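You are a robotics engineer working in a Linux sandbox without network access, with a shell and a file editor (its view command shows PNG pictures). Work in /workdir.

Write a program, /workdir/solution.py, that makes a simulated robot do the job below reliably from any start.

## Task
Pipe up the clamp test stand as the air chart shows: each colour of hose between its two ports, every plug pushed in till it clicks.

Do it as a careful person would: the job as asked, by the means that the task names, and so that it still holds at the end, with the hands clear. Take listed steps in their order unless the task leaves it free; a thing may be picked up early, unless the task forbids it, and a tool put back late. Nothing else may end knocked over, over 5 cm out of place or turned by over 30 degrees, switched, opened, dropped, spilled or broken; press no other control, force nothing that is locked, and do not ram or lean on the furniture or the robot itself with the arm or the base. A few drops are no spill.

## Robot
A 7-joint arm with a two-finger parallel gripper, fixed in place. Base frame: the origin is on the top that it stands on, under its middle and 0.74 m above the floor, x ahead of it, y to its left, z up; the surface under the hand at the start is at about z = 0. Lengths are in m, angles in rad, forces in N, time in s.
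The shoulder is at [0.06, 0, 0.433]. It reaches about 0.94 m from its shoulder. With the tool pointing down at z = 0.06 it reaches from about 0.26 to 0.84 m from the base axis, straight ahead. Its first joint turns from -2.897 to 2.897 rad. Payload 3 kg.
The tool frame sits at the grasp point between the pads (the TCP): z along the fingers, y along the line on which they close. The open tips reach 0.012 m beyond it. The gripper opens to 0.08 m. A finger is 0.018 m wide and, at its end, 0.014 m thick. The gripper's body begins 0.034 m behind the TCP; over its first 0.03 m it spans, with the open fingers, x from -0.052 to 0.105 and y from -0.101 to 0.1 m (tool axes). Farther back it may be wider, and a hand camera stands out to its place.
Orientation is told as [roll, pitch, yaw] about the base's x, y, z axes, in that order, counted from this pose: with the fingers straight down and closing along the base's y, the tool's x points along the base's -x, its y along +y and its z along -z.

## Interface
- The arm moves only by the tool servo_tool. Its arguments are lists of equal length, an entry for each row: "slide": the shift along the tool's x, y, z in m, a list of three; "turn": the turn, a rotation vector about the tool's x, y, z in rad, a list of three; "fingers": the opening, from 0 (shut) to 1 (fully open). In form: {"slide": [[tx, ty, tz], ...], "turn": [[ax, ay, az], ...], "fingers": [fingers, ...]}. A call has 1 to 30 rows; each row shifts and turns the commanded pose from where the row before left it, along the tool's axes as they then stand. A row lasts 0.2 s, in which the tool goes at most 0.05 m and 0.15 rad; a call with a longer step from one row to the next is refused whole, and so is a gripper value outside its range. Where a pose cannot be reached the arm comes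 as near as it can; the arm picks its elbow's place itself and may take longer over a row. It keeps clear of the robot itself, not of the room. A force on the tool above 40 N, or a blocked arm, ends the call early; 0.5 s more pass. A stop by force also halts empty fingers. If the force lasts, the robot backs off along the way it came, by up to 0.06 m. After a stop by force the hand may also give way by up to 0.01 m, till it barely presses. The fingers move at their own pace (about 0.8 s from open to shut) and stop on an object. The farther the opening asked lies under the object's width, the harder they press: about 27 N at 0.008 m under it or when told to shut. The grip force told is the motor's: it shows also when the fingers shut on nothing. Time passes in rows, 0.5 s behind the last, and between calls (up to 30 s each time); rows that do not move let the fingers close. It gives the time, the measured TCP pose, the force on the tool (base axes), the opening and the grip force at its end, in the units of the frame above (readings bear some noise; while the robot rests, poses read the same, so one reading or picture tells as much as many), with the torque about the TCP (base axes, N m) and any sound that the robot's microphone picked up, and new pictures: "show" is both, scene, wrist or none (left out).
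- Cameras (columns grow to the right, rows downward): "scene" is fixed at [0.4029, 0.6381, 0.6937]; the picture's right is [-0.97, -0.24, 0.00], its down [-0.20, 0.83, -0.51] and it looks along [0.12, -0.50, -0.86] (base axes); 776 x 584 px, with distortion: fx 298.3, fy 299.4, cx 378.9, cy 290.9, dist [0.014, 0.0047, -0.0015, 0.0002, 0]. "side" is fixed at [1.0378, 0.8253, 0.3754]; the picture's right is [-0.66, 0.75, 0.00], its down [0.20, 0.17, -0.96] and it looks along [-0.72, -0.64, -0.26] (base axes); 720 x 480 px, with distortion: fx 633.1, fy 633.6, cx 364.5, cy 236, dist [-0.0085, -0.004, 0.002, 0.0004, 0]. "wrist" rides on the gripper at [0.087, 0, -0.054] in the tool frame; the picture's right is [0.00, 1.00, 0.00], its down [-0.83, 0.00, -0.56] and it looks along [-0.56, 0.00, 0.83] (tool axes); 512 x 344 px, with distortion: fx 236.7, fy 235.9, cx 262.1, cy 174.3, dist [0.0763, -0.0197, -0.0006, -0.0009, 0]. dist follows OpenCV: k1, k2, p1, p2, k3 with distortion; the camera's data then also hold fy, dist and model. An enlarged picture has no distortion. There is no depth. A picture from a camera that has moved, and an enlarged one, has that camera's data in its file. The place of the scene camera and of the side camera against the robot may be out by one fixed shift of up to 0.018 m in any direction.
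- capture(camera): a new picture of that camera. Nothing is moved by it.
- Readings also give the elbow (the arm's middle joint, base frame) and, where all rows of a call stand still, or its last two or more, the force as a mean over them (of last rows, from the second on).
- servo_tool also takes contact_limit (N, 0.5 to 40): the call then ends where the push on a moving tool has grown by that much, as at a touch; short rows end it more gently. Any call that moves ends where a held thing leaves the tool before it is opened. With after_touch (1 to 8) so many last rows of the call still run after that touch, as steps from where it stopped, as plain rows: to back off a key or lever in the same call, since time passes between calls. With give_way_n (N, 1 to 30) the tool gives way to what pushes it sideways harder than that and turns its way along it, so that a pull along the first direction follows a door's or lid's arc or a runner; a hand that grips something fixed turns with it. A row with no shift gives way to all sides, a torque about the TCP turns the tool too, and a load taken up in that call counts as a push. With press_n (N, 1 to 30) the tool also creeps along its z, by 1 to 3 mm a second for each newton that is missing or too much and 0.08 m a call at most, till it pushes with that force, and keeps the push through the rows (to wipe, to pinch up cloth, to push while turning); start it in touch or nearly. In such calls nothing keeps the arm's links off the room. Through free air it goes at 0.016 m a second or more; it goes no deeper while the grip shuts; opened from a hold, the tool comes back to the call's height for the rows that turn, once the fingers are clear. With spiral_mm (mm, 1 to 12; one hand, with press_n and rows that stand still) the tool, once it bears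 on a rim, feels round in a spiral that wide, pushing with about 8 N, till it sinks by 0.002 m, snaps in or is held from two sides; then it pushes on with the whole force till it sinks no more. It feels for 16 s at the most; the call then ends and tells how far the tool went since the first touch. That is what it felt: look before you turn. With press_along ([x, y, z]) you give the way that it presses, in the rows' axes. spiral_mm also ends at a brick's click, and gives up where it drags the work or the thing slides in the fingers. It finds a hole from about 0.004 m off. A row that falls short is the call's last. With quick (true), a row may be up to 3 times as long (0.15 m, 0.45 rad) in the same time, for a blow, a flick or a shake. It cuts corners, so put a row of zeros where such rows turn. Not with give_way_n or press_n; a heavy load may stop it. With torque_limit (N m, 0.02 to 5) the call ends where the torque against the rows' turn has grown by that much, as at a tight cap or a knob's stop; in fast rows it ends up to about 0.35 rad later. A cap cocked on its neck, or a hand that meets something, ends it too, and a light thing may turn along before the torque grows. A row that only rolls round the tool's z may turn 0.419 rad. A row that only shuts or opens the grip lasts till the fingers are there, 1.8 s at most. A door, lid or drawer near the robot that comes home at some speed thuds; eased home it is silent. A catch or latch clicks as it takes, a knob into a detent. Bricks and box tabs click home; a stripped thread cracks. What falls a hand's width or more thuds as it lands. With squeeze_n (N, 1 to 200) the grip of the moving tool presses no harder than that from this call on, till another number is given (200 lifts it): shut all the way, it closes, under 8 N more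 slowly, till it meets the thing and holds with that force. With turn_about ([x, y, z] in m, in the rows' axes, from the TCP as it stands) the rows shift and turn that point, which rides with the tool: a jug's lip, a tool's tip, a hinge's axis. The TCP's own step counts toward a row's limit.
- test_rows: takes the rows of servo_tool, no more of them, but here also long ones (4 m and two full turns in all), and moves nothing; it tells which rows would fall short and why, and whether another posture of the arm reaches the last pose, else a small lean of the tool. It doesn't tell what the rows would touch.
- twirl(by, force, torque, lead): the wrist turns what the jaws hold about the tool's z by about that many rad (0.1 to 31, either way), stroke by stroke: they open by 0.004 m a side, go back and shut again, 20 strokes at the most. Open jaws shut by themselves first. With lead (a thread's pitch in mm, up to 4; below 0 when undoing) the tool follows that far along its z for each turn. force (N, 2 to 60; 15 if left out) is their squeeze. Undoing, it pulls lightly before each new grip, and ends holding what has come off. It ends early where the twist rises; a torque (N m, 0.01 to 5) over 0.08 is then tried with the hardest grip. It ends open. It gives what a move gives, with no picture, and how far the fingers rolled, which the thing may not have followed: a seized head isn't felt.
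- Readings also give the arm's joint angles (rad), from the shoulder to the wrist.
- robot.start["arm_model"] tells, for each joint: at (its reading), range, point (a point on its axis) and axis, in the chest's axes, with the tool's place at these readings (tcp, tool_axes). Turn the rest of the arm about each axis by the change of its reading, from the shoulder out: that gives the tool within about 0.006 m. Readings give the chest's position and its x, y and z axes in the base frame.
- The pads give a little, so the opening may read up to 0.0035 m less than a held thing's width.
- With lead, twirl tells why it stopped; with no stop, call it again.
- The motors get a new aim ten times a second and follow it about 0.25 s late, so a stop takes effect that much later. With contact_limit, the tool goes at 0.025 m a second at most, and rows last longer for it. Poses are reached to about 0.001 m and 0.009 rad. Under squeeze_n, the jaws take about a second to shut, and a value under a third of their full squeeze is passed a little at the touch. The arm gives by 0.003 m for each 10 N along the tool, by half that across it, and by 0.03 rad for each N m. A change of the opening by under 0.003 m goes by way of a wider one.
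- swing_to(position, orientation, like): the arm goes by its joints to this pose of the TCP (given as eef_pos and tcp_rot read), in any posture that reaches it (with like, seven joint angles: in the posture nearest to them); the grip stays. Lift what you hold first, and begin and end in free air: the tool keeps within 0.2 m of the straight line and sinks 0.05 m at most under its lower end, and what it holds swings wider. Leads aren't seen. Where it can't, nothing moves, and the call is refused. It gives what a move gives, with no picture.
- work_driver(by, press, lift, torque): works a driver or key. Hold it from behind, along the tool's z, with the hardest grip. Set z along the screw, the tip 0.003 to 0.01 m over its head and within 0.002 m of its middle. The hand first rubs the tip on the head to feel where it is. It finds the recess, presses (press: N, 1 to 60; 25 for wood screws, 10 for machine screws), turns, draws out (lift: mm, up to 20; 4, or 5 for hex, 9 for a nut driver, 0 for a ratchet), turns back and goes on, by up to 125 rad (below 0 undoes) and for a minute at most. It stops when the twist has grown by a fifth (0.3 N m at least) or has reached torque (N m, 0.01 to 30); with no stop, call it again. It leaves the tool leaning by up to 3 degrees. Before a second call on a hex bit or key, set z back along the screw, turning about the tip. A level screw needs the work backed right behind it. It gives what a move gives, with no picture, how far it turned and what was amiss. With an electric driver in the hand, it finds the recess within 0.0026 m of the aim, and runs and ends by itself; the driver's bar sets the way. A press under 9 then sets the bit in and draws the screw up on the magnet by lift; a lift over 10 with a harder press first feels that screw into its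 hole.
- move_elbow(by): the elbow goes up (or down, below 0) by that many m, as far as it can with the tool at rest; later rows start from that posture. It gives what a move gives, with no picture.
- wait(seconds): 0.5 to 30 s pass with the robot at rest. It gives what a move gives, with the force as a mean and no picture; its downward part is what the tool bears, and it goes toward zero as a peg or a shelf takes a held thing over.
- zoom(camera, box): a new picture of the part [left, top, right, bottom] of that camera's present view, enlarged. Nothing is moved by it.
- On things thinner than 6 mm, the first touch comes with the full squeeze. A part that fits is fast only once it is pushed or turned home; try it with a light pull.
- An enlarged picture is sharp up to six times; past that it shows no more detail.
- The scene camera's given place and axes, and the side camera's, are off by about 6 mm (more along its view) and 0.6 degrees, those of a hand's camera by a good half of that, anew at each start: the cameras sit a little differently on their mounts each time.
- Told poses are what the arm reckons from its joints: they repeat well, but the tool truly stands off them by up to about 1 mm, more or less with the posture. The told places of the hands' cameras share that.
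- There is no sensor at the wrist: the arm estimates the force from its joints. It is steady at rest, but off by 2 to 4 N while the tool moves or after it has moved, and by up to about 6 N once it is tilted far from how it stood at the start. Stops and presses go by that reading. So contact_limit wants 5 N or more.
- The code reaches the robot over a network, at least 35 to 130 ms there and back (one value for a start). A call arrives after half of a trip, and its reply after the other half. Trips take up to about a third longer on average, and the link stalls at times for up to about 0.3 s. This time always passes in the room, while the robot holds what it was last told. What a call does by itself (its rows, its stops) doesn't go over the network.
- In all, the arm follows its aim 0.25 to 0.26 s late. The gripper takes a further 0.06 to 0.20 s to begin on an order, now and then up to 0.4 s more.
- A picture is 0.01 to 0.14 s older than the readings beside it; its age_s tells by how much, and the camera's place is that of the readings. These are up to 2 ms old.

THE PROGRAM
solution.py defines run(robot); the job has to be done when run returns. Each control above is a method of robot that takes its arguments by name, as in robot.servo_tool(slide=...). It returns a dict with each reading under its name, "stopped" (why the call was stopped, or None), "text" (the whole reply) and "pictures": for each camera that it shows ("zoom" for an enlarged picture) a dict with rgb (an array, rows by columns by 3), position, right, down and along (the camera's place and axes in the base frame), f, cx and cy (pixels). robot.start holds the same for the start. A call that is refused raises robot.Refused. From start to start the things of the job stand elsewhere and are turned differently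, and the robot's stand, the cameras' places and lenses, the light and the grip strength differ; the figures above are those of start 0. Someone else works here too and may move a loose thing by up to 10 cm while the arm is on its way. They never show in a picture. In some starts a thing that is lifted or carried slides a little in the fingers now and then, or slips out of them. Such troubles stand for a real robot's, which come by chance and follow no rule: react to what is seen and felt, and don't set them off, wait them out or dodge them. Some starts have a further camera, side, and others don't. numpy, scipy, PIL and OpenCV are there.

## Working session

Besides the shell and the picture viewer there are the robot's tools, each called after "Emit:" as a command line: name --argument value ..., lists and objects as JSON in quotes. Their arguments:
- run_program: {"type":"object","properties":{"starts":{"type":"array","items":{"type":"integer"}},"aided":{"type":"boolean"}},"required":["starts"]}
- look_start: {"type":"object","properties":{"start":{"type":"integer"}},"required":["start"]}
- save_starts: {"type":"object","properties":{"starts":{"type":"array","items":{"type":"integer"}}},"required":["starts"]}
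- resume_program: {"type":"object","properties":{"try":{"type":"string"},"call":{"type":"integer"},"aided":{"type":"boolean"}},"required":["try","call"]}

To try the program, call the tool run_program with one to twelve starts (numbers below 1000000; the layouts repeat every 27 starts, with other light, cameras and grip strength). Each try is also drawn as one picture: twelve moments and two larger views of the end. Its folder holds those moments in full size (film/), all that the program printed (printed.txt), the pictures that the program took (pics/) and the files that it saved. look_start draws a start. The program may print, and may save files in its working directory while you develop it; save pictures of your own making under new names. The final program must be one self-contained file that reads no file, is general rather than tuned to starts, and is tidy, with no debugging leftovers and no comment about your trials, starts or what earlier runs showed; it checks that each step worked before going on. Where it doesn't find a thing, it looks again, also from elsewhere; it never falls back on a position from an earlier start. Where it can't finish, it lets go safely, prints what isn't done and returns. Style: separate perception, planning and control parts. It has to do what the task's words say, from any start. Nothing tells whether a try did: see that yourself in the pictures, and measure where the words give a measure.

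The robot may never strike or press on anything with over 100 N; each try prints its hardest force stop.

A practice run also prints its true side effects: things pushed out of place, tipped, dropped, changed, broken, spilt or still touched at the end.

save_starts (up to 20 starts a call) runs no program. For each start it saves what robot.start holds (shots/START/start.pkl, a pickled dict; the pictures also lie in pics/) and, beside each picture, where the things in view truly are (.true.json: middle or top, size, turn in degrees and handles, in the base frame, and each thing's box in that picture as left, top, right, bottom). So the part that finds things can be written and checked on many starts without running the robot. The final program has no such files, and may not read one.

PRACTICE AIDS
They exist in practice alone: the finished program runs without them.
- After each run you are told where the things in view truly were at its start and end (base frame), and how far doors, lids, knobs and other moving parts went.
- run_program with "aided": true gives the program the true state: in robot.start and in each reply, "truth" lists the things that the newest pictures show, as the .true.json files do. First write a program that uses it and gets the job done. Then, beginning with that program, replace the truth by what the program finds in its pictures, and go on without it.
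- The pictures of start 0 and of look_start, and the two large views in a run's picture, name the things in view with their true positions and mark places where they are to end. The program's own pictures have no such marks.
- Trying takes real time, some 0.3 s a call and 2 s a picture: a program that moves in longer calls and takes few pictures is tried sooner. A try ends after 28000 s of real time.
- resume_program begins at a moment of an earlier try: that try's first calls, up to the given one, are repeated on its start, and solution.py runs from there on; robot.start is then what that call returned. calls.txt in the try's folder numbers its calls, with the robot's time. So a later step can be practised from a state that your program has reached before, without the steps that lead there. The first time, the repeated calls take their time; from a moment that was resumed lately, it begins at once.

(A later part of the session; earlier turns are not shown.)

View /workdir/v/scene0.png

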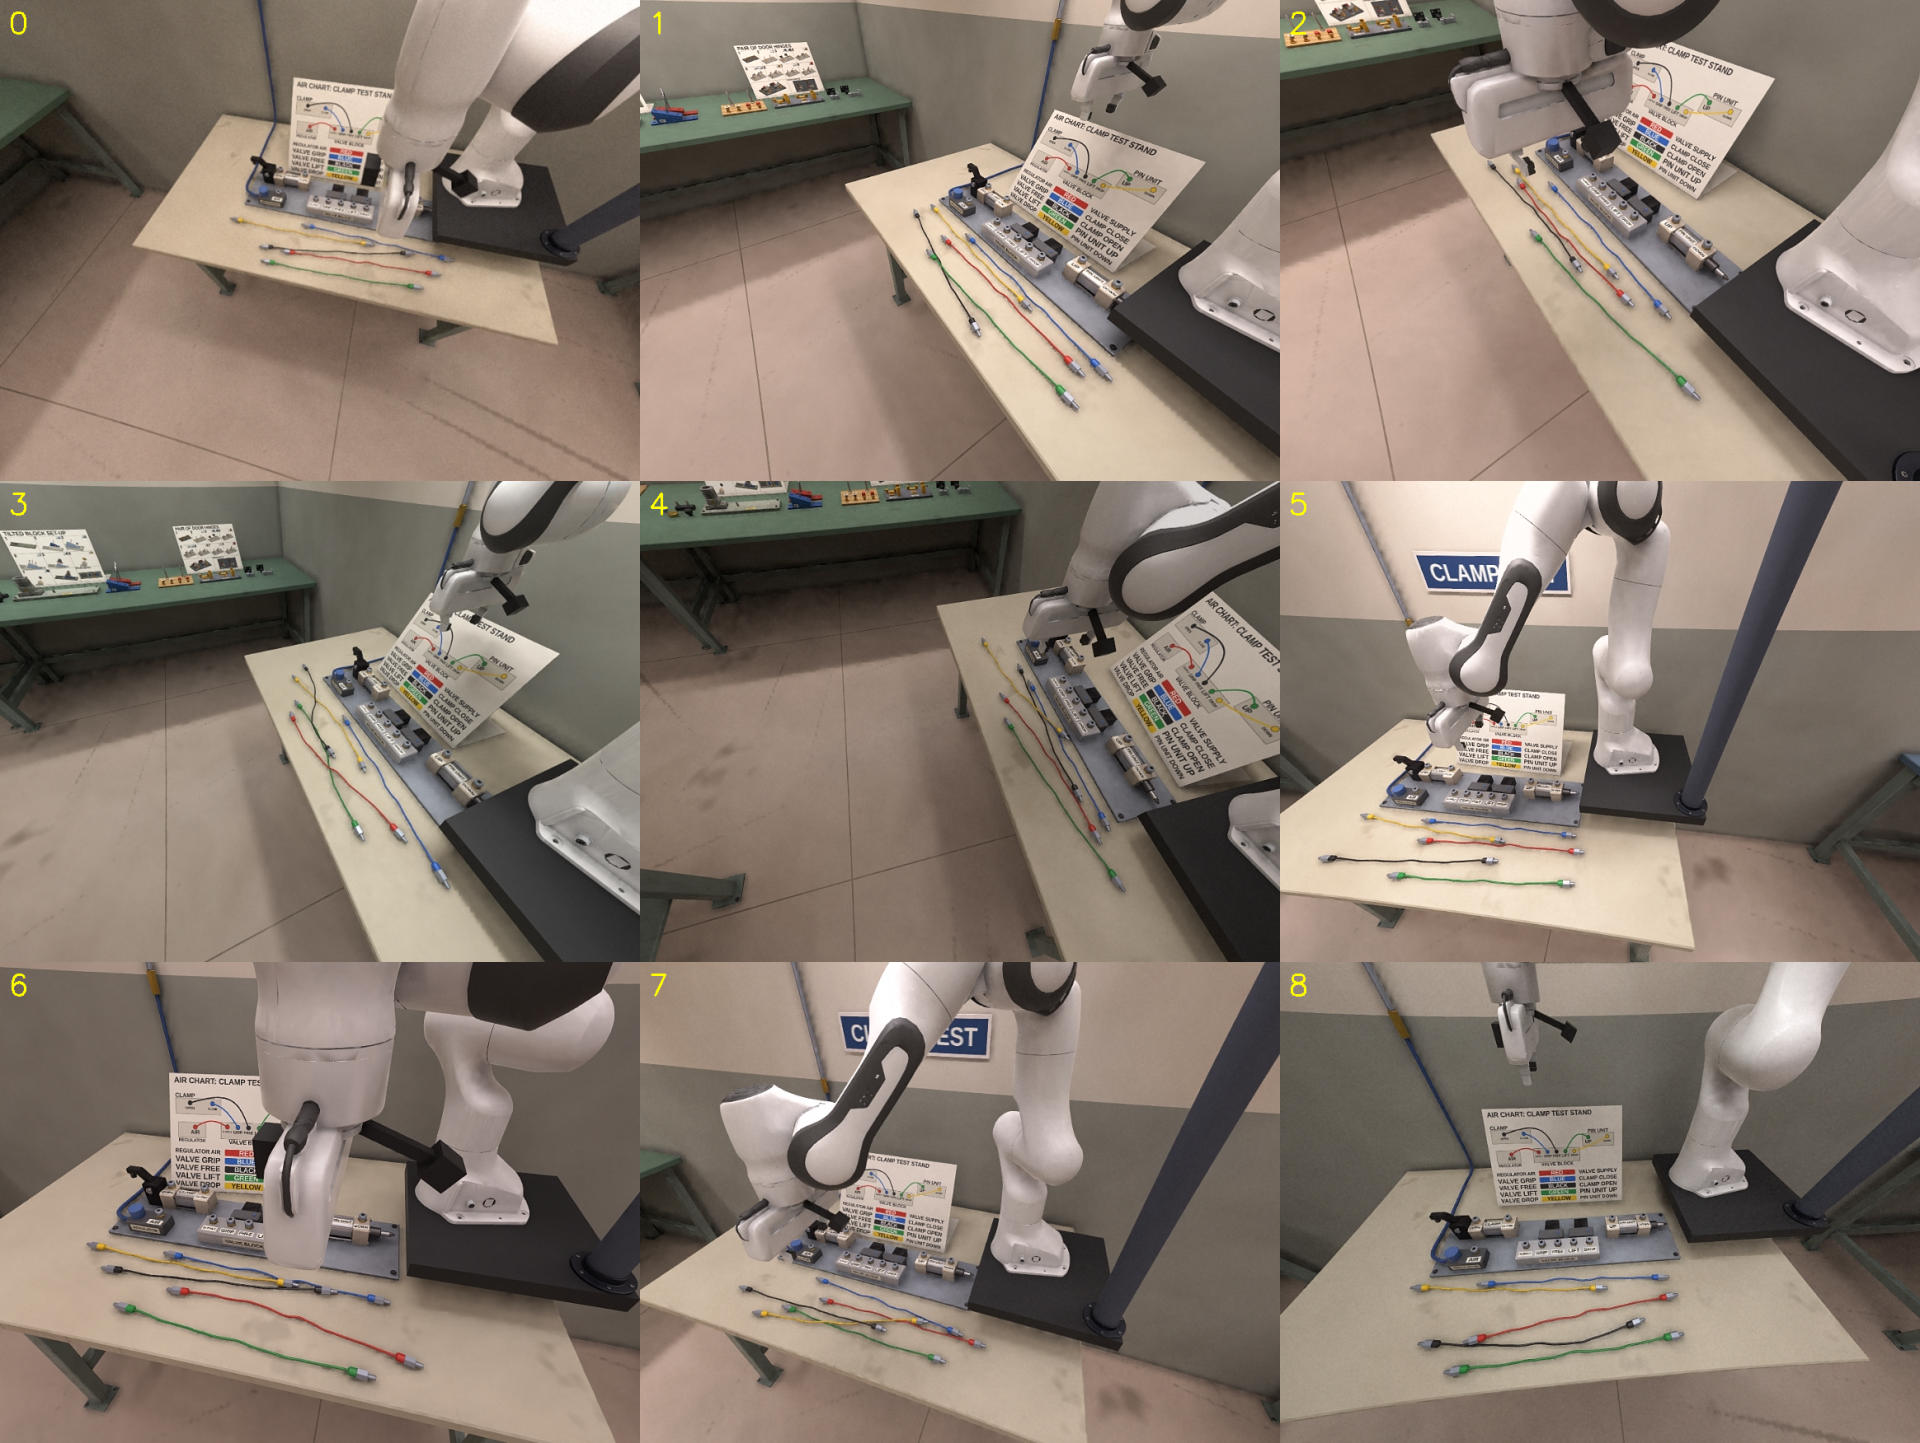

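View /workdir/v/side0.png

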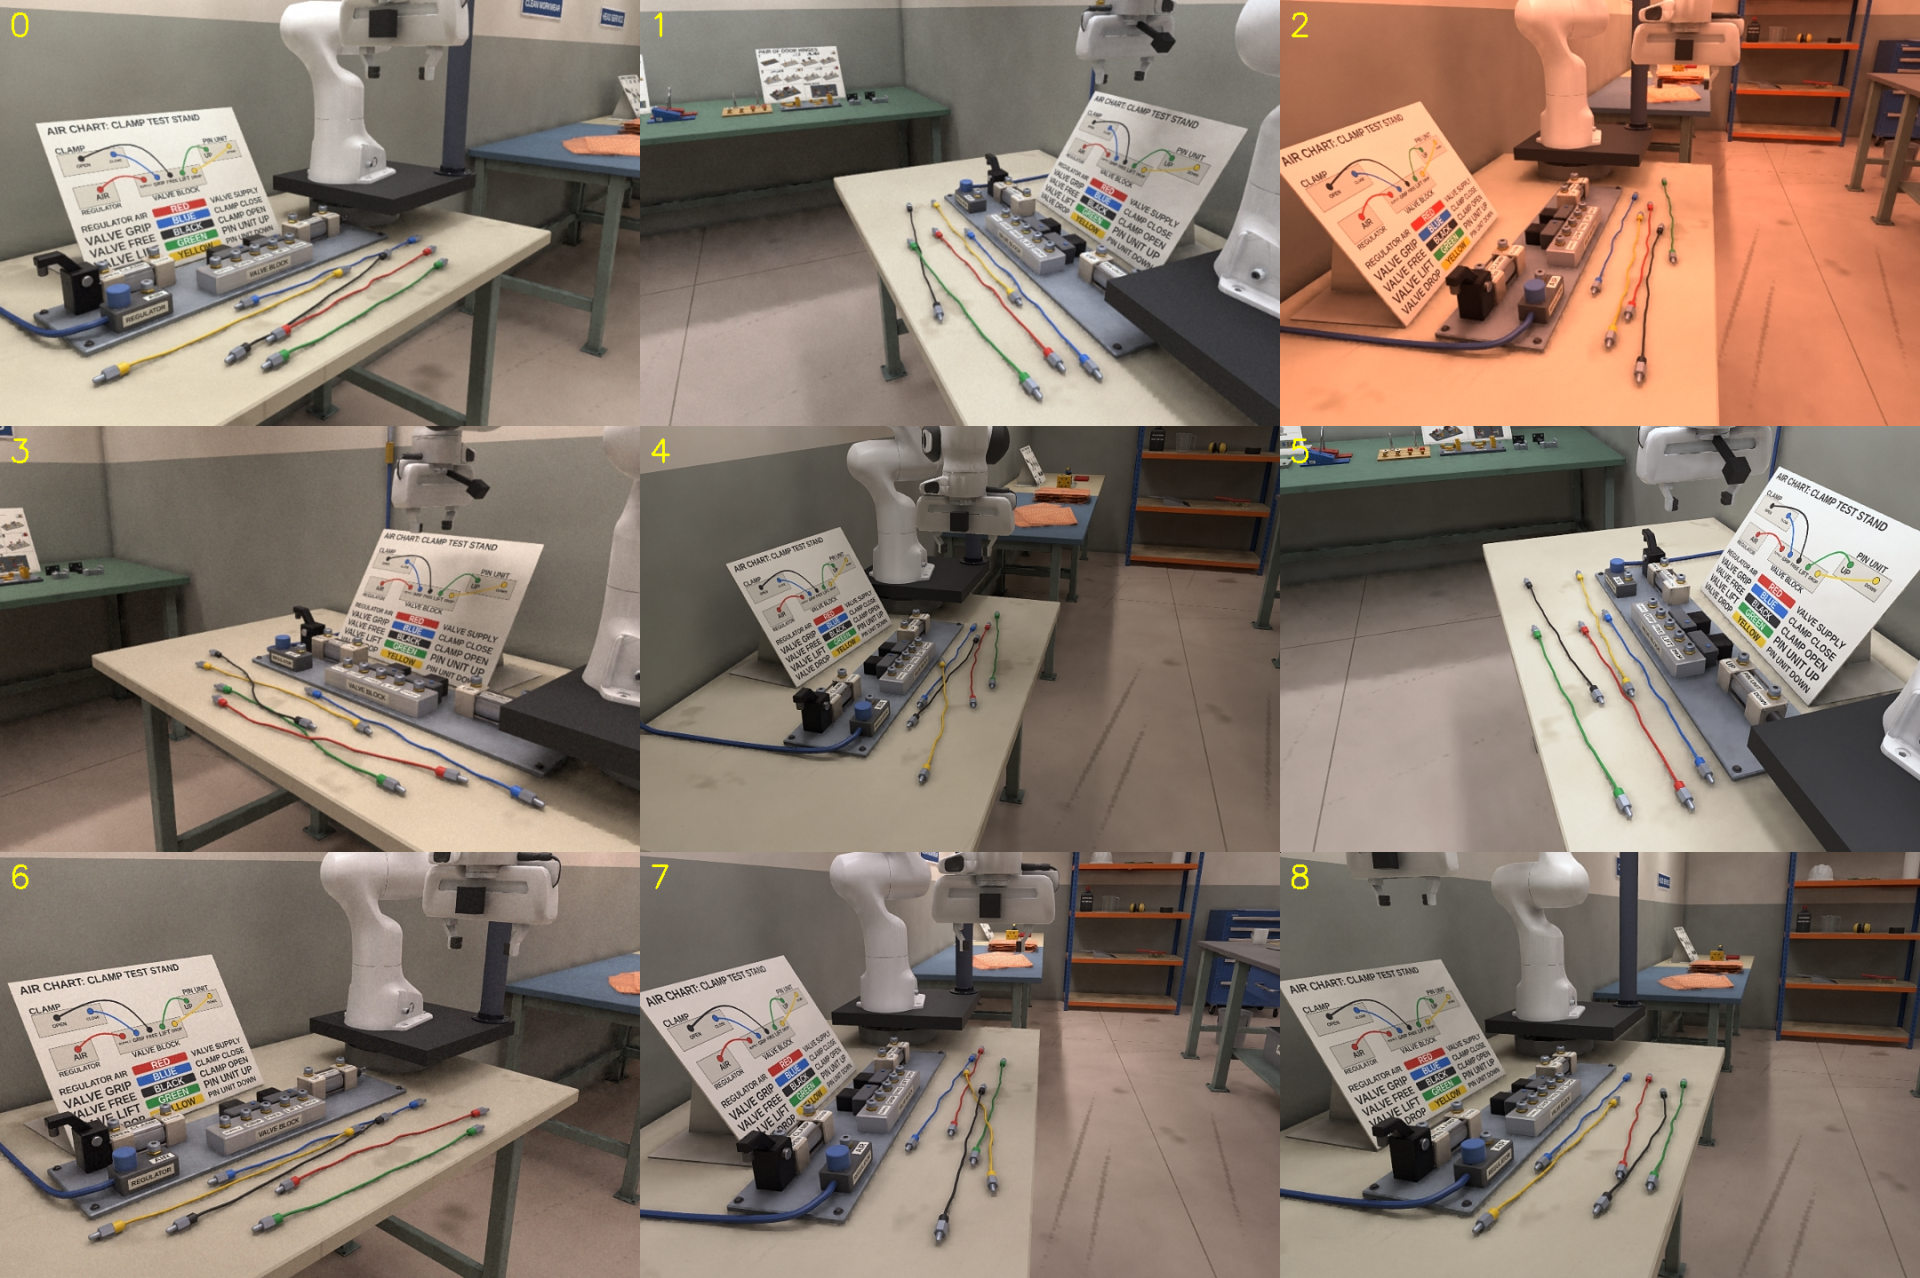

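View /workdir/v/side1.png

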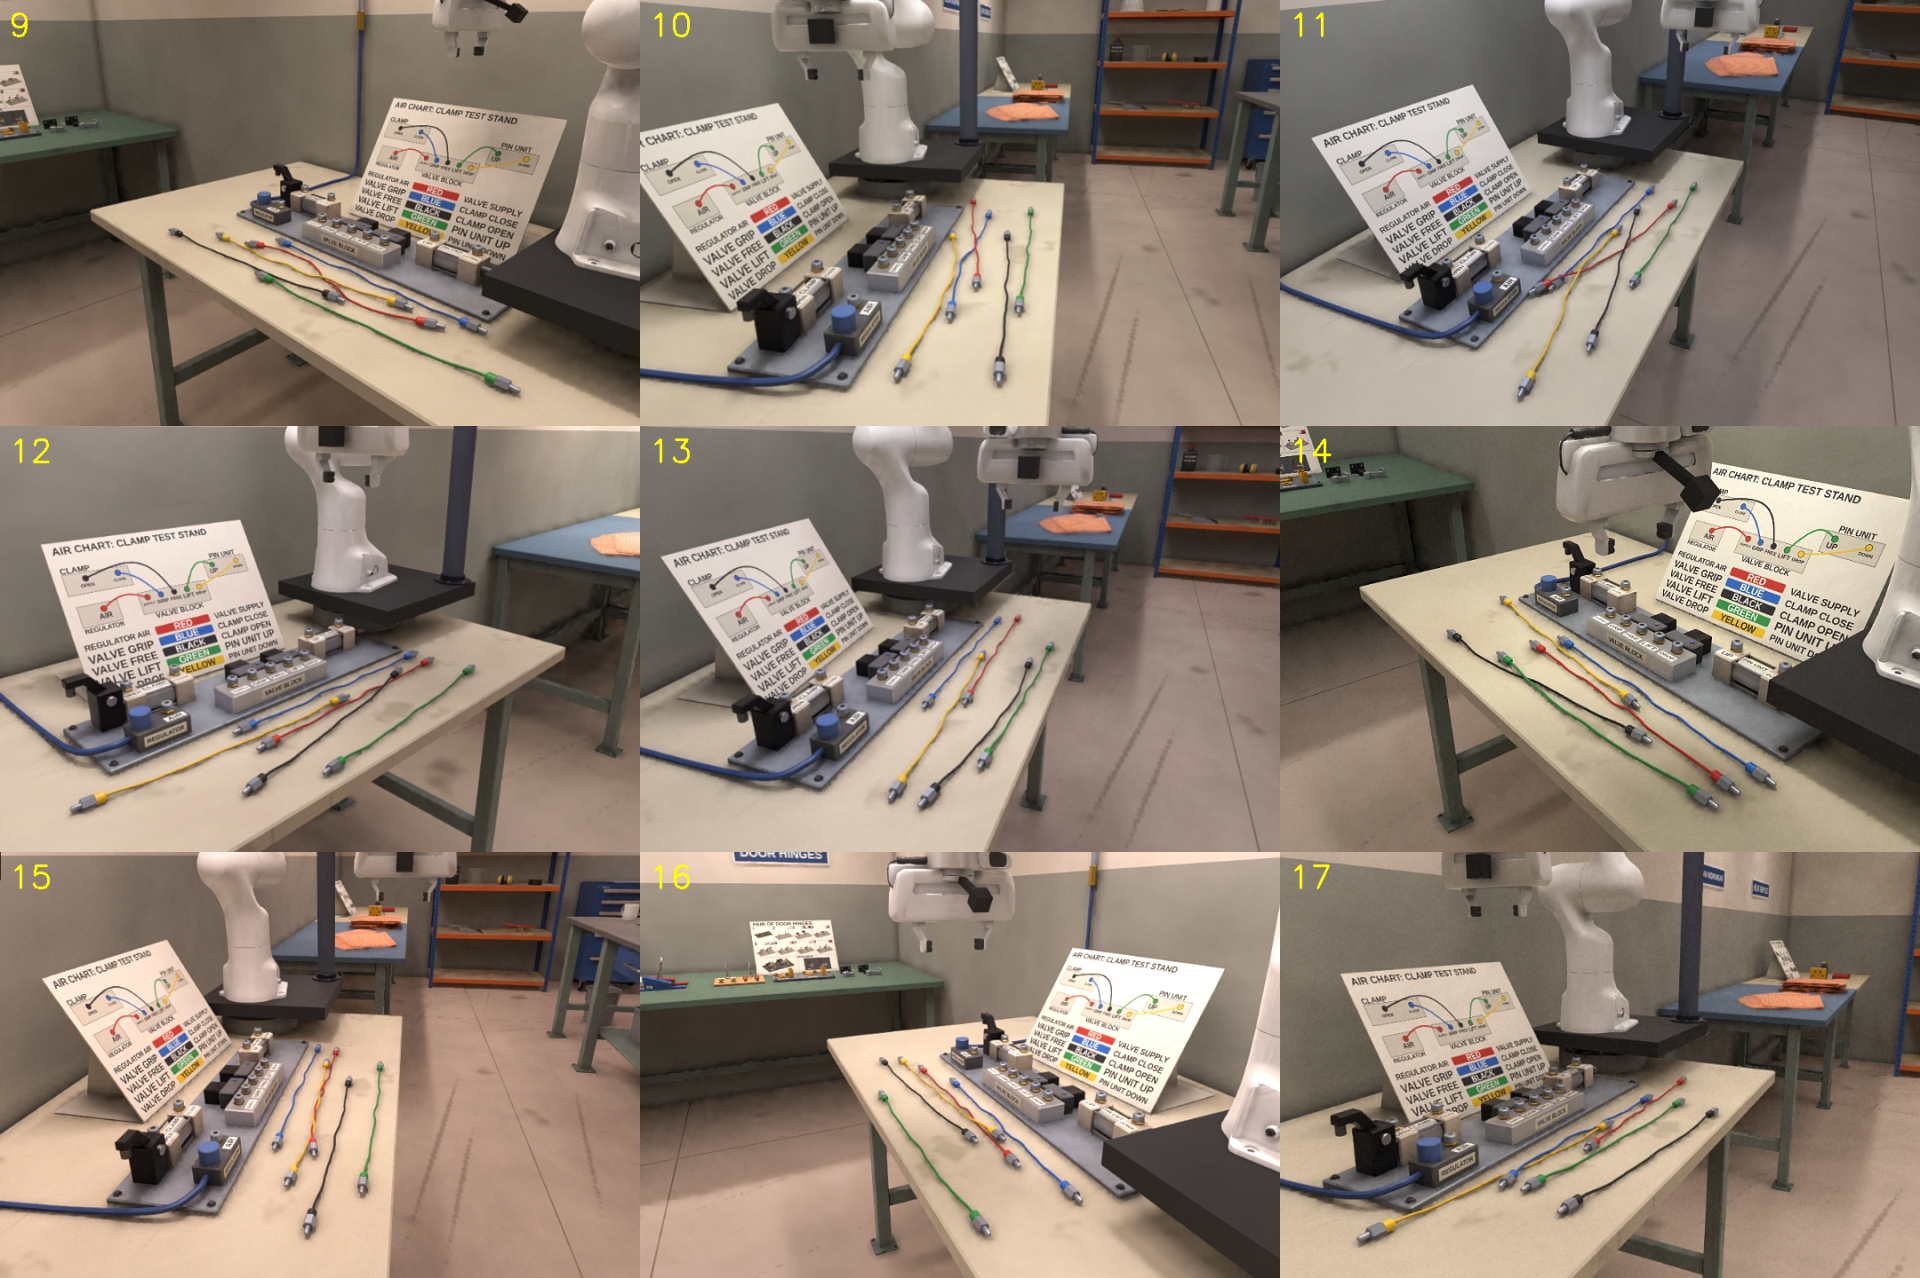

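View /workdir/v/scene2.png

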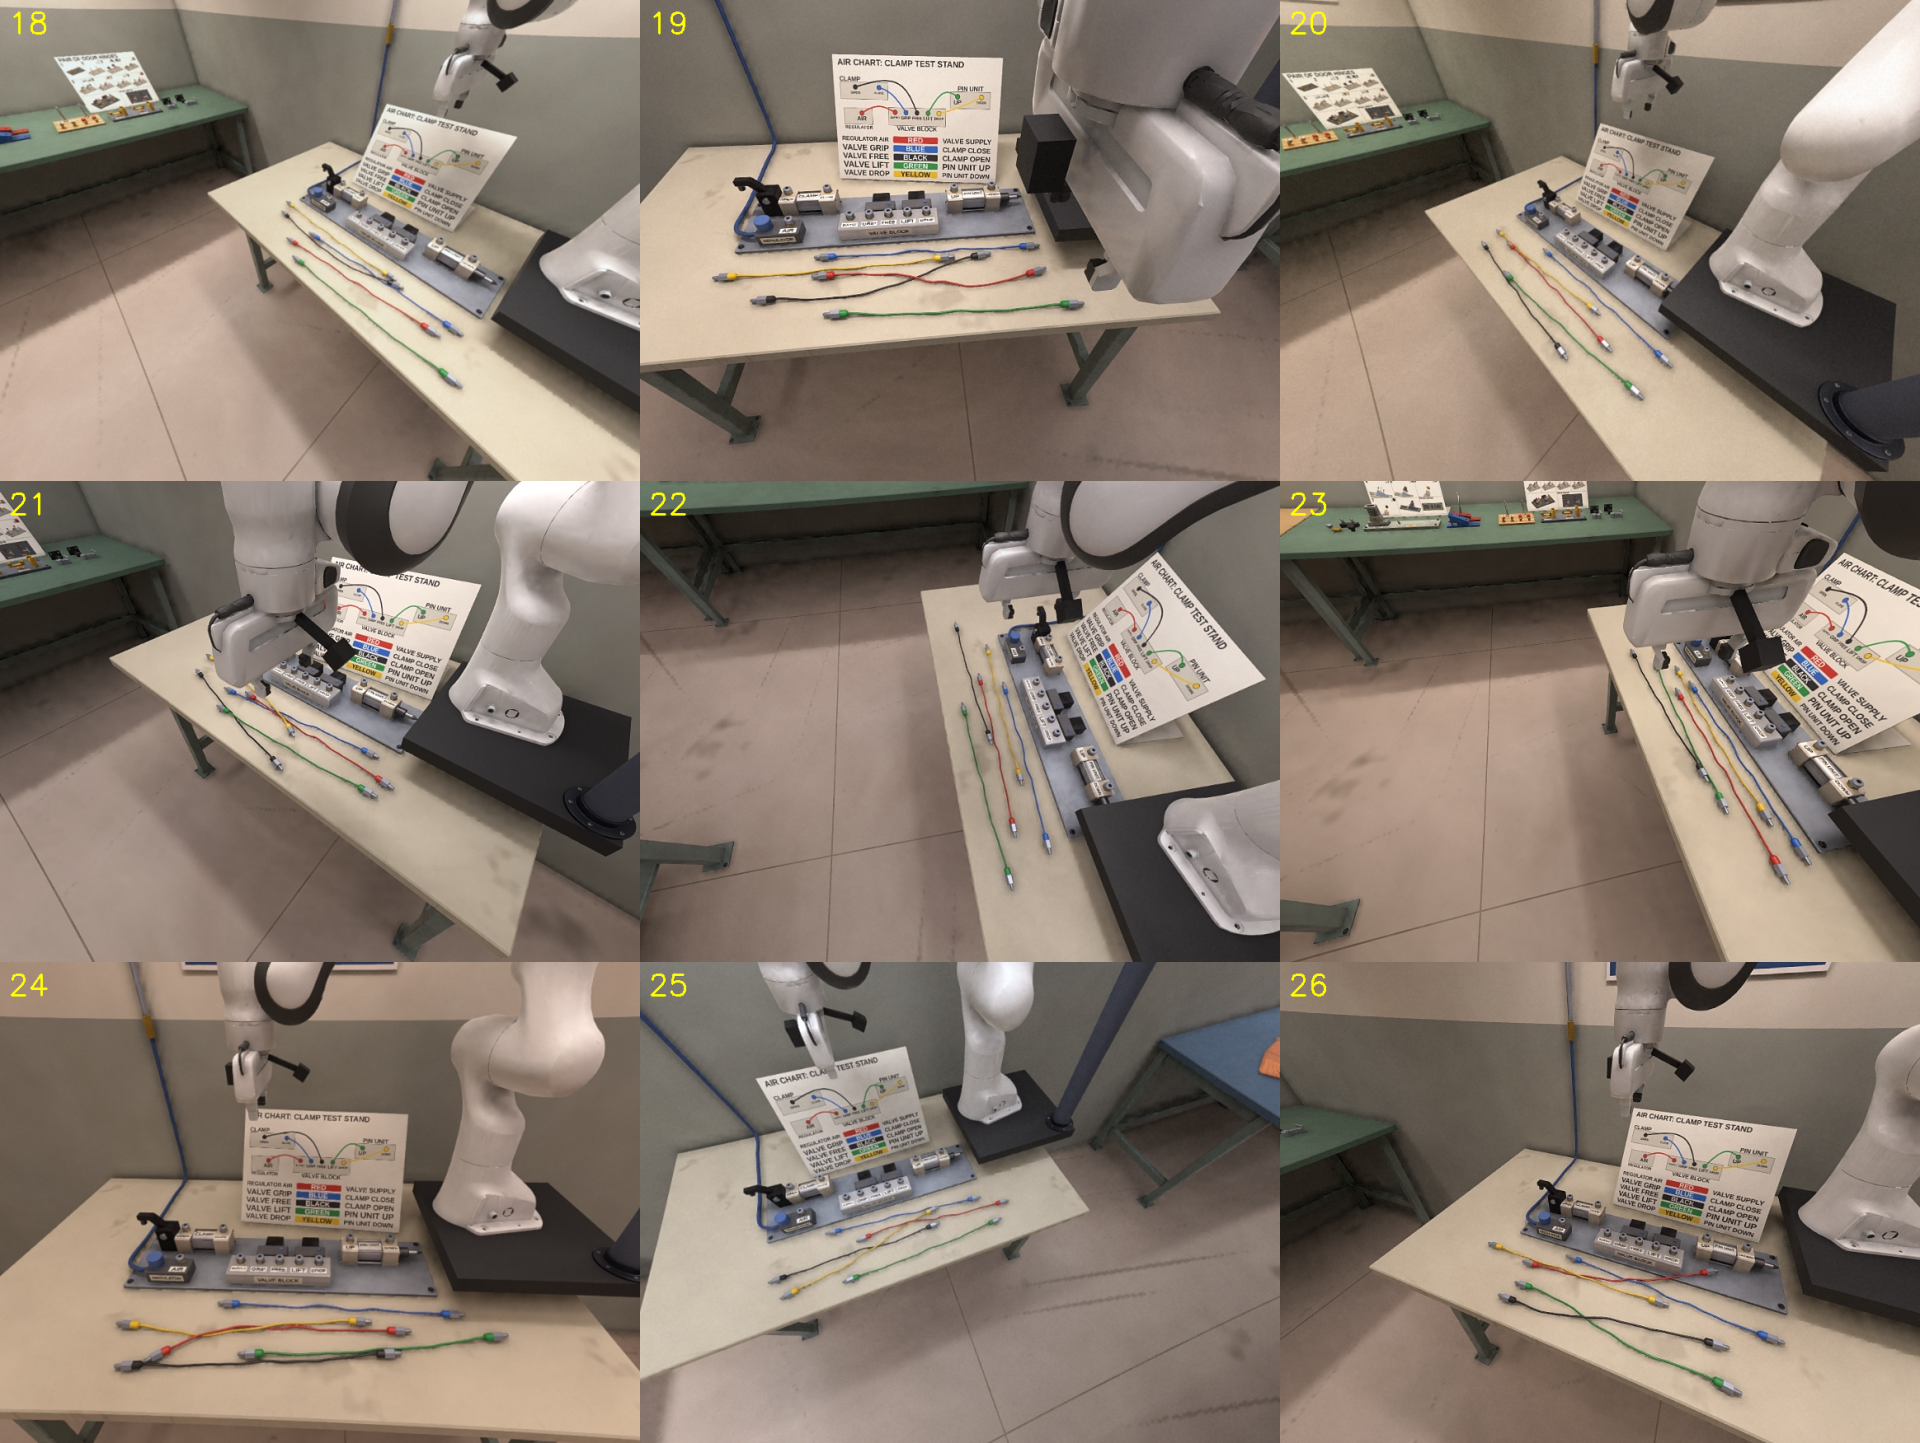

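```bash
cd /workdir; python3 -c "
import json
for s in range(40):
    d=json.load(open(f'shots/{s}/pics/000_scene.true.json'))
    print(s,' '.join('%s(%.2f,%.2f,%d,%d%s)'%(t['name'][:3],*t['centre'][:2],t['centre'][2]*1000,t.get('yaw',0),'' if t.get('tilt')==90 else ',t%s'%t.get('tilt')) for t in d['things'] if 'plug' in t['name']), set(t['name'] for t in d['things'] if 'air' not in t['name']) or '')
"
```

```text
0 gre(0.61,0.37,7,-87) gre(0.17,0.34,7,-87) bla(0.63,0.32,7,-80) bla(0.20,0.24,7,-79) red(0.56,0.32,7,-85) red(0.12,0.29,7,-86) yel(0.76,0.24,7,-89) yel(0.32,0.23,7,-88) blu(0.52,0.21,7,-92) blu(0.08,0.23,7,-93) 
1 gre(0.54,0.38,7,-88) gre(0.10,0.36,7,-87) bla(0.73,0.33,7,-102) bla(0.30,0.41,7,-101) red(0.57,0.32,7,-88) red(0.13,0.31,7,-89) yel(0.72,0.26,7,-93) yel(0.28,0.28,7,-92) blu(0.54,0.25,7,-92) blu(0.10,0.27,7,-92) 
2 gre(0.51,0.33,7,-83) gre(0.07,0.28,7,-84) bla(0.82,0.31,7,-88) bla(0.38,0.30,7,-92) red(0.70,0.28,7,-93) red(0.26,0.26,7,-83) yel(0.77,0.26,7,-88) yel(0.32,0.24,7,-88) blu(0.64,0.21,7,-90) blu(0.20,0.21,7,-91) 
3 gre(0.66,0.31,7,-81) gre(0.22,0.34,7,-90) bla(0.85,0.21,7,-90) bla(0.43,0.30,7,-84) red(0.61,0.35,7,-94) red(0.18,0.26,7,-80) yel(0.80,0.27,7,-79) yel(0.36,0.24,7,-100) blu(0.53,0.20,7,-94) blu(0.09,0.24,7,-95) 
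4 gre(0.48,0.38,7,-80) gre(0.05,0.30,7,-79) bla(0.68,0.26,7,-93) bla(0.24,0.28,7,-89) red(0.57,0.36,7,-73) red(0.14,0.29,7,-87) yel(0.83,0.34,7,-86) yel(0.41,0.24,7,-70) blu(0.60,0.26,7,-90) blu(0.16,0.26,7,-91) 
5 gre(0.60,0.41,7,-86) gre(0.16,0.38,7,-86) bla(0.81,0.39,7,-85) bla(0.37,0.35,7,-85) red(0.58,0.31,7,-87) red(0.14,0.30,7,-88) yel(0.82,0.26,7,-94) yel(0.38,0.29,7,-94) blu(0.62,0.26,7,-89) blu(0.17,0.25,7,-90) 
6 gre(0.65,0.34,7,-94) gre(0.21,0.38,7,-94) bla(0.73,0.27,7,-86) bla(0.29,0.23,7,-85) red(0.57,0.29,7,-86) red(0.13,0.34,7,-100) yel(0.81,0.22,7,-92) yel(0.36,0.23,7,-91) blu(0.63,0.21,7,-93) blu(0.19,0.23,7,-94) 
7 gre(0.63,0.32,7,-90) gre(0.19,0.33,7,-91) bla(0.80,0.30,7,-89) bla(0.36,0.30,7,-91,t89) red(0.55,0.27,7,-89) red(0.11,0.26,7,-90) yel(0.69,0.35,7,-80) yel(0.27,0.25,7,-80) blu(0.61,0.21,7,-95) blu(0.17,0.25,7,-97) 
8 gre(0.67,0.42,7,-87) gre(0.23,0.40,7,-84) bla(0.74,0.37,7,-96) bla(0.31,0.37,7,-76) red(0.65,0.37,7,-82) red(0.21,0.32,7,-83) yel(0.82,0.25,7,-95) yel(0.38,0.29,7,-94) blu(0.66,0.26,7,-92) blu(0.22,0.27,7,-92) 
9 gre(0.51,0.33,7,-86) gre(0.07,0.29,7,-85) bla(0.81,0.34,7,-84) bla(0.37,0.29,7,-84) red(0.63,0.26,7,-66) red(0.21,0.24,7,-69) yel(0.71,0.28,7,-89) yel(0.28,0.23,7,-82) blu(0.60,0.20,7,-90) blu(0.16,0.20,7,-90) 
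10 gre(0.58,0.40,7,-88) gre(0.14,0.39,7,-87) bla(0.74,0.40,7,-84) bla(0.30,0.35,7,-84) red(0.52,0.33,7,-83) red(0.09,0.23,7,-79) yel(0.76,0.28,7,-90) yel(0.33,0.24,7,-74) blu(0.62,0.30,7,-83) blu(0.18,0.29,7,-87) 
11 gre(0.55,0.33,7,-89) gre(0.11,0.32,7,-89) bla(0.72,0.33,7,-78) bla(0.29,0.24,7,-79) red(0.65,0.19,12,-115,t83) red(0.23,0.30,7,-97) yel(0.83,0.28,7,-82) yel(0.40,0.23,7,-95) blu(0.62,0.20,7,-93) blu(0.18,0.23,7,-94) 
12 gre(0.53,0.43,7,-84) gre(0.09,0.38,7,-83) bla(0.63,0.39,7,-78) bla(0.20,0.29,7,-75,t89) red(0.55,0.32,7,-87) red(0.11,0.30,7,-88) yel(0.81,0.27,7,-94) yel(0.37,0.29,7,-93) blu(0.55,0.26,7,-90) blu(0.11,0.26,7,-90) 
13 gre(0.62,0.41,7,-91) gre(0.18,0.41,7,-91) bla(0.72,0.36,7,-98) bla(0.28,0.39,7,-86) red(0.47,0.32,7,-86) red(0.03,0.30,7,-87) yel(0.72,0.32,7,-86) yel(0.28,0.28,7,-85) blu(0.50,0.26,7,-89) blu(0.06,0.25,7,-89) 
14 gre(0.56,0.37,7,-92,t89) gre(0.12,0.36,7,-87) bla(0.69,0.40,7,-87) bla(0.26,0.34,7,-82) red(0.56,0.31,7,-91) red(0.12,0.32,7,-92) yel(0.77,0.25,7,-95) yel(0.33,0.29,7,-95) blu(0.54,0.26,7,-92) blu(0.10,0.27,7,-92) 
15 gre(0.71,0.36,7,-90) gre(0.27,0.36,7,-90) bla(0.81,0.30,7,-90) bla(0.37,0.30,7,-90) red(0.64,0.28,7,-75,t88) red(0.20,0.25,7,-88) yel(0.72,0.26,7,-93) yel(0.28,0.24,7,-88) blu(0.62,0.21,7,-89) blu(0.18,0.20,7,-89) 
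16 gre(0.62,0.38,7,-90) gre(0.18,0.37,7,-89) bla(0.82,0.32,7,-86) bla(0.39,0.29,7,-86) red(0.73,0.25,7,-91) red(0.29,0.26,7,-91) yel(0.81,0.27,7,-86) yel(0.37,0.24,7,-82) blu(0.62,0.21,7,-92) blu(0.18,0.23,7,-92) 
17 gre(0.68,0.26,7,-96) gre(0.24,0.30,7,-95) bla(0.71,0.34,7,-96) bla(0.27,0.38,7,-95) red(0.52,0.26,7,-88) red(0.08,0.25,7,-89) yel(0.86,0.18,7,-97) yel(0.43,0.24,7,-97) blu(0.69,0.23,7,-79,t89) blu(0.25,0.24,7,-94) 
18 gre(0.58,0.37,7,-87) gre(0.14,0.35,7,-87) bla(0.78,0.27,7,-94) bla(0.34,0.24,7,-73) red(0.66,0.34,7,-83) red(0.22,0.29,7,-85) yel(0.81,0.22,7,-91) yel(0.37,0.23,7,-88) blu(0.62,0.27,7,-87) blu(0.18,0.25,7,-87) 
19 gre(0.57,0.30,7,-93) gre(0.13,0.32,7,-92) bla(0.71,0.26,7,-91) bla(0.29,0.18,7,-81) red(0.61,0.21,7,-89) red(0.18,0.24,7,-75) yel(0.81,0.19,7,-89) yel(0.36,0.18,7,-88) blu(0.62,0.16,7,-91) blu(0.17,0.17,7,-92) 
20 gre(0.53,0.39,7,-88) gre(0.09,0.36,7,-85) bla(0.70,0.38,7,-95) bla(0.26,0.42,7,-94) red(0.64,0.32,7,-90) red(0.20,0.34,7,-92) yel(0.72,0.32,7,-86) yel(0.28,0.29,7,-87) blu(0.52,0.26,7,-91) blu(0.08,0.27,7,-92) 
21 gre(0.60,0.34,7,-87) gre(0.16,0.31,7,-87) bla(0.79,0.28,7,-103) bla(0.36,0.38,7,-103) red(0.58,0.25,7,-94,t89) red(0.14,0.27,7,-92) yel(0.83,0.20,7,-96) yel(0.40,0.28,7,-115,t89) blu(0.64,0.27,7,-84) blu(0.21,0.22,7,-84) 
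22 gre(0.49,0.40,7,-88) gre(0.04,0.38,7,-88) bla(0.82,0.36,7,-89) bla(0.38,0.34,7,-88) red(0.58,0.33,7,-92) red(0.14,0.34,7,-93) yel(0.70,0.27,7,-93) yel(0.26,0.29,7,-92) blu(0.54,0.26,7,-92) blu(0.10,0.28,7,-93) 
23 gre(0.66,0.32,7,-93) gre(0.22,0.35,7,-94) bla(0.73,0.37,7,-88) bla(0.29,0.35,7,-88) red(0.53,0.30,7,-90) red(0.09,0.31,7,-91) yel(0.62,0.27,7,-91) yel(0.18,0.28,7,-91) blu(0.55,0.26,7,-90) blu(0.11,0.26,7,-90) 
24 gre(0.51,0.31,7,-86) gre(0.07,0.26,7,-81) bla(0.71,0.34,7,-86) bla(0.27,0.30,7,-85) red(0.67,0.32,7,-55) red(0.24,0.26,7,-88) yel(0.75,0.26,7,-94) yel(0.32,0.24,7,-91) blu(0.57,0.21,7,-91) blu(0.13,0.22,7,-92) 
25 gre(0.60,0.41,7,-88) gre(0.16,0.39,7,-87) bla(0.78,0.34,7,-88) bla(0.34,0.34,7,-87) red(0.55,0.31,7,-82) red(0.11,0.34,7,-94) yel(0.76,0.39,7,-79) yel(0.33,0.29,7,-82) blu(0.63,0.26,7,-95) blu(0.19,0.29,7,-96) 
26 gre(0.70,0.37,7,-88) gre(0.27,0.41,7,-95) bla(0.72,0.41,7,-89) bla(0.28,0.34,7,-85) red(0.72,0.31,7,-86) red(0.31,0.18,17,-58) yel(0.84,0.29,7,-91) yel(0.40,0.30,7,-90) blu(0.63,0.25,7,-94) blu(0.19,0.29,7,-93) 
27 gre(0.61,0.37,7,-87) gre(0.17,0.34,7,-87) bla(0.63,0.32,7,-80) bla(0.20,0.24,7,-79) red(0.56,0.32,7,-85) red(0.12,0.29,7,-86) yel(0.76,0.24,7,-89) yel(0.32,0.23,7,-88) blu(0.52,0.21,7,-92) blu(0.08,0.23,7,-93) 
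28 gre(0.54,0.38,7,-88) gre(0.10,0.36,7,-87) bla(0.73,0.33,7,-102) bla(0.30,0.41,7,-101) red(0.57,0.32,7,-88) red(0.13,0.31,7,-89) yel(0.72,0.26,7,-93) yel(0.28,0.28,7,-92) blu(0.54,0.25,7,-92) blu(0.10,0.27,7,-92) 
29 gre(0.51,0.33,7,-83) gre(0.07,0.28,7,-84) bla(0.82,0.31,7,-88) bla(0.38,0.30,7,-92) red(0.70,0.28,7,-93) red(0.26,0.26,7,-83) yel(0.77,0.26,7,-88) yel(0.32,0.24,7,-88) blu(0.64,0.21,7,-90) blu(0.20,0.21,7,-91) 
30 gre(0.66,0.31,7,-81) gre(0.22,0.34,7,-90) bla(0.85,0.21,7,-90) bla(0.43,0.30,7,-84) red(0.61,0.35,7,-94) red(0.18,0.26,7,-80) yel(0.80,0.27,7,-79) yel(0.36,0.24,7,-100) blu(0.53,0.20,7,-94) blu(0.09,0.24,7,-95) 
31 gre(0.48,0.38,7,-80) gre(0.05,0.30,7,-79) bla(0.68,0.26,7,-93) bla(0.24,0.28,7,-89) red(0.57,0.36,7,-73) red(0.14,0.29,7,-87) yel(0.83,0.34,7,-86) yel(0.41,0.24,7,-70) blu(0.60,0.26,7,-90) blu(0.16,0.26,7,-91) 
32 gre(0.60,0.41,7,-86) gre(0.16,0.38,7,-86) bla(0.81,0.39,7,-85) bla(0.37,0.35,7,-85) red(0.58,0.31,7,-87) red(0.14,0.30,7,-88) yel(0.82,0.26,7,-94) yel(0.38,0.29,7,-94) blu(0.62,0.26,7,-89) blu(0.17,0.25,7,-90) 
33 gre(0.65,0.34,7,-94) gre(0.21,0.38,7,-94) bla(0.73,0.27,7,-86) bla(0.29,0.23,7,-85) red(0.57,0.29,7,-86) red(0.13,0.34,7,-100) yel(0.81,0.22,7,-92) yel(0.36,0.23,7,-91) blu(0.63,0.21,7,-93) blu(0.19,0.23,7,-94) 
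34 gre(0.63,0.32,7,-90) gre(0.19,0.33,7,-91) bla(0.80,0.30,7,-89) bla(0.36,0.30,7,-91,t89) red(0.55,0.27,7,-89) red(0.11,0.26,7,-90) yel(0.69,0.35,7,-80) yel(0.27,0.25,7,-80) blu(0.61,0.21,7,-95) blu(0.17,0.25,7,-97) 
35 gre(0.67,0.42,7,-87) gre(0.23,0.40,7,-84) bla(0.74,0.37,7,-96) bla(0.31,0.37,7,-76) red(0.65,0.37,7,-82) red(0.21,0.32,7,-83) yel(0.82,0.25,7,-95) yel(0.38,0.29,7,-94) blu(0.66,0.26,7,-92) blu(0.22,0.27,7,-92) 
36 gre(0.51,0.33,7,-86) gre(0.07,0.29,7,-85) bla(0.81,0.34,7,-84) bla(0.37,0.29,7,-84) red(0.63,0.26,7,-66) red(0.21,0.24,7,-69) yel(0.71,0.28,7,-89) yel(0.28,0.23,7,-82) blu(0.60,0.20,7,-90) blu(0.16,0.20,7,-90) 
37 gre(0.58,0.40,7,-88) gre(0.14,0.39,7,-87) bla(0.74,0.40,7,-84) bla(0.30,0.35,7,-84) red(0.52,0.33,7,-83) red(0.09,0.23,7,-79) yel(0.76,0.28,7,-90) yel(0.33,0.24,7,-74) blu(0.62,0.30,7,-83) blu(0.18,0.29,7,-87) 
38 gre(0.55,0.33,7,-89) gre(0.11,0.32,7,-89) bla(0.72,0.33,7,-78) bla(0.29,0.24,7,-79) red(0.65,0.19,12,-115,t83) red(0.23,0.30,7,-97) yel(0.83,0.28,7,-82) yel(0.40,0.23,7,-95) blu(0.62,0.20,7,-93) blu(0.18,0.23,7,-94) 
39 gre(0.53,0.43,7,-84) gre(0.09,0.38,7,-83) bla(0.63,0.39,7,-78) bla(0.20,0.29,7,-75,t89) red(0.55,0.32,7,-87) red(0.11,0.30,7,-88) yel(0.81,0.27,7,-94) yel(0.37,0.29,7,-93) blu(0.55,0.26,7,-90) blu(0.11,0.26,7,-90) 
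```

```bash
cd /workdir; cat > base.py <<'E'
import pickle, time, os
import numpy as np, cv2
from scipy.spatial.transform import Rotation as Rot
R0=np.diag([-1.,1.,-1.])
def pose_of(r):
    return np.array(r['eef_pos'],float), Rot.from_euler('xyz',r['tcp_rot']).as_matrix()@R0
class Arm:
    def __init__(s,robot):
        s.robot=robot; s.r=robot.start; s.f=1.0; s.log=[]
    def rows(s,p,R,step=0.04,ast=0.13):
        p0,Ra=pose_of(s.r)
        rv=Rot.from_matrix(Ra.T@R).as_rotvec()
        n=int(max(1,np.ceil(np.linalg.norm(p-p0)/step),np.ceil(np.linalg.norm(rv)/ast)))
        sl=[];tu=[];Rc=Ra
        for i in range(n):
            sl.append((Rc.T@(p-p0)/n).tolist());tu.append((rv/n).tolist());Rc=Rc@Rot.from_rotvec(rv/n).as_matrix()
        return sl,tu
    def move(s,p,R,f=None,step=0.04,ast=0.13,**kw):
        if f is not None: s.f=f
        p=np.array(p,float)
        sl,tu=s.rows(p,R,step,ast)
        for i in range(0,len(sl),30):
            s.r=s.robot.servo_tool(slide=sl[i:i+30],turn=tu[i:i+30],fingers=[s.f]*len(sl[i:i+30]),**kw)
            if s.r['stopped']: break
        q,Q=pose_of(s.r)
        print('move',np.round(p,4),'err mm',np.round((q-p)*1000,1),'rot',np.round(Rot.from_matrix(Q@R.T).as_rotvec(),4),'F',s.r['ft_force'],'w',s.r['grip_width'],'stop',s.r['stopped'],'t',s.r['time_s'],'q',s.r['joint angles'])
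        return s.r
    def shot(s,cam,box=None,tag=''):
        t=time.time()
        r=s.robot.capture(camera=cam) if box is None else s.robot.zoom(camera=cam,box=[int(b) for b in box])
        pic=list(r['pictures'].values())[0]
        s.log.append(dict(tag=tag,cam=cam,box=box,pic=pic,read={k:v for k,v in s.r.items() if k!='pictures'},truth=r.get('truth')))
        print('shot',len(s.log)-1,tag,cam,box,pic['rgb'].shape,round(time.time()-t,2))
        s.last=r
        return pic
    def save(s): pickle.dump(s.log,open('log.pkl','wb'))
def proj(pic,P):
    d=np.asarray(P)-pic['position']; z=d@pic['along']
    return np.stack([pic['cx']+pic['f']*(d@pic['right'])/z,pic['cy']+pic.get('fy',pic['f'])*(d@pic['down'])/z],-1)
def Rz(a): return Rot.from_euler('z',a,degrees=True).as_matrix()
def Ry(a): return Rot.from_euler('y',a,degrees=True).as_matrix()
E
cat base.py > solution.py; cat >> solution.py <<'E'
def run(robot):
    a=Arm(robot)
    print(os.getcwd(), robot.start.keys(), [m for m in dir(robot) if m[0]!='_'])
    print(robot.start.get('truth'))
    side=robot.start['pictures']['side']
    for yaw in [130,40,-50]:
        p=np.array([0.58,0.40,0.25])
        a.move(p,Rz(yaw)@R0,f=0.2)
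        u=proj(side,p+[0,0,0.07])
        a.shot('side',[u[0]-150,u[1]-100,u[0]+150,u[1]+100],'hand')
        print(a.last['text']); print({k:v for k,v in a.last['pictures']['zoom'].items() if k!='rgb'})
    print(a.r['text'], a.r.keys())
    down=Ry(34)@R0
    for x in [0.65,0.48,0.3]:
        a.move([x,0.13,0.2],Rz(0)@down,f=1)
        a.shot('wrist',None,'top')
        a.shot('wrist',[128,46,384,302],'top')
    for x in [0.25,0.42,0.62]:
        a.move([x,0.2,0.2],Rz(-90)@R0,f=1)
        a.shot('wrist',None,'front')
        a.shot('wrist',[128,86,384,258],'front')
    a.shot('wrist',[0,0,512,344],'full')
    a.save()
E
```

```text
(no output)
```

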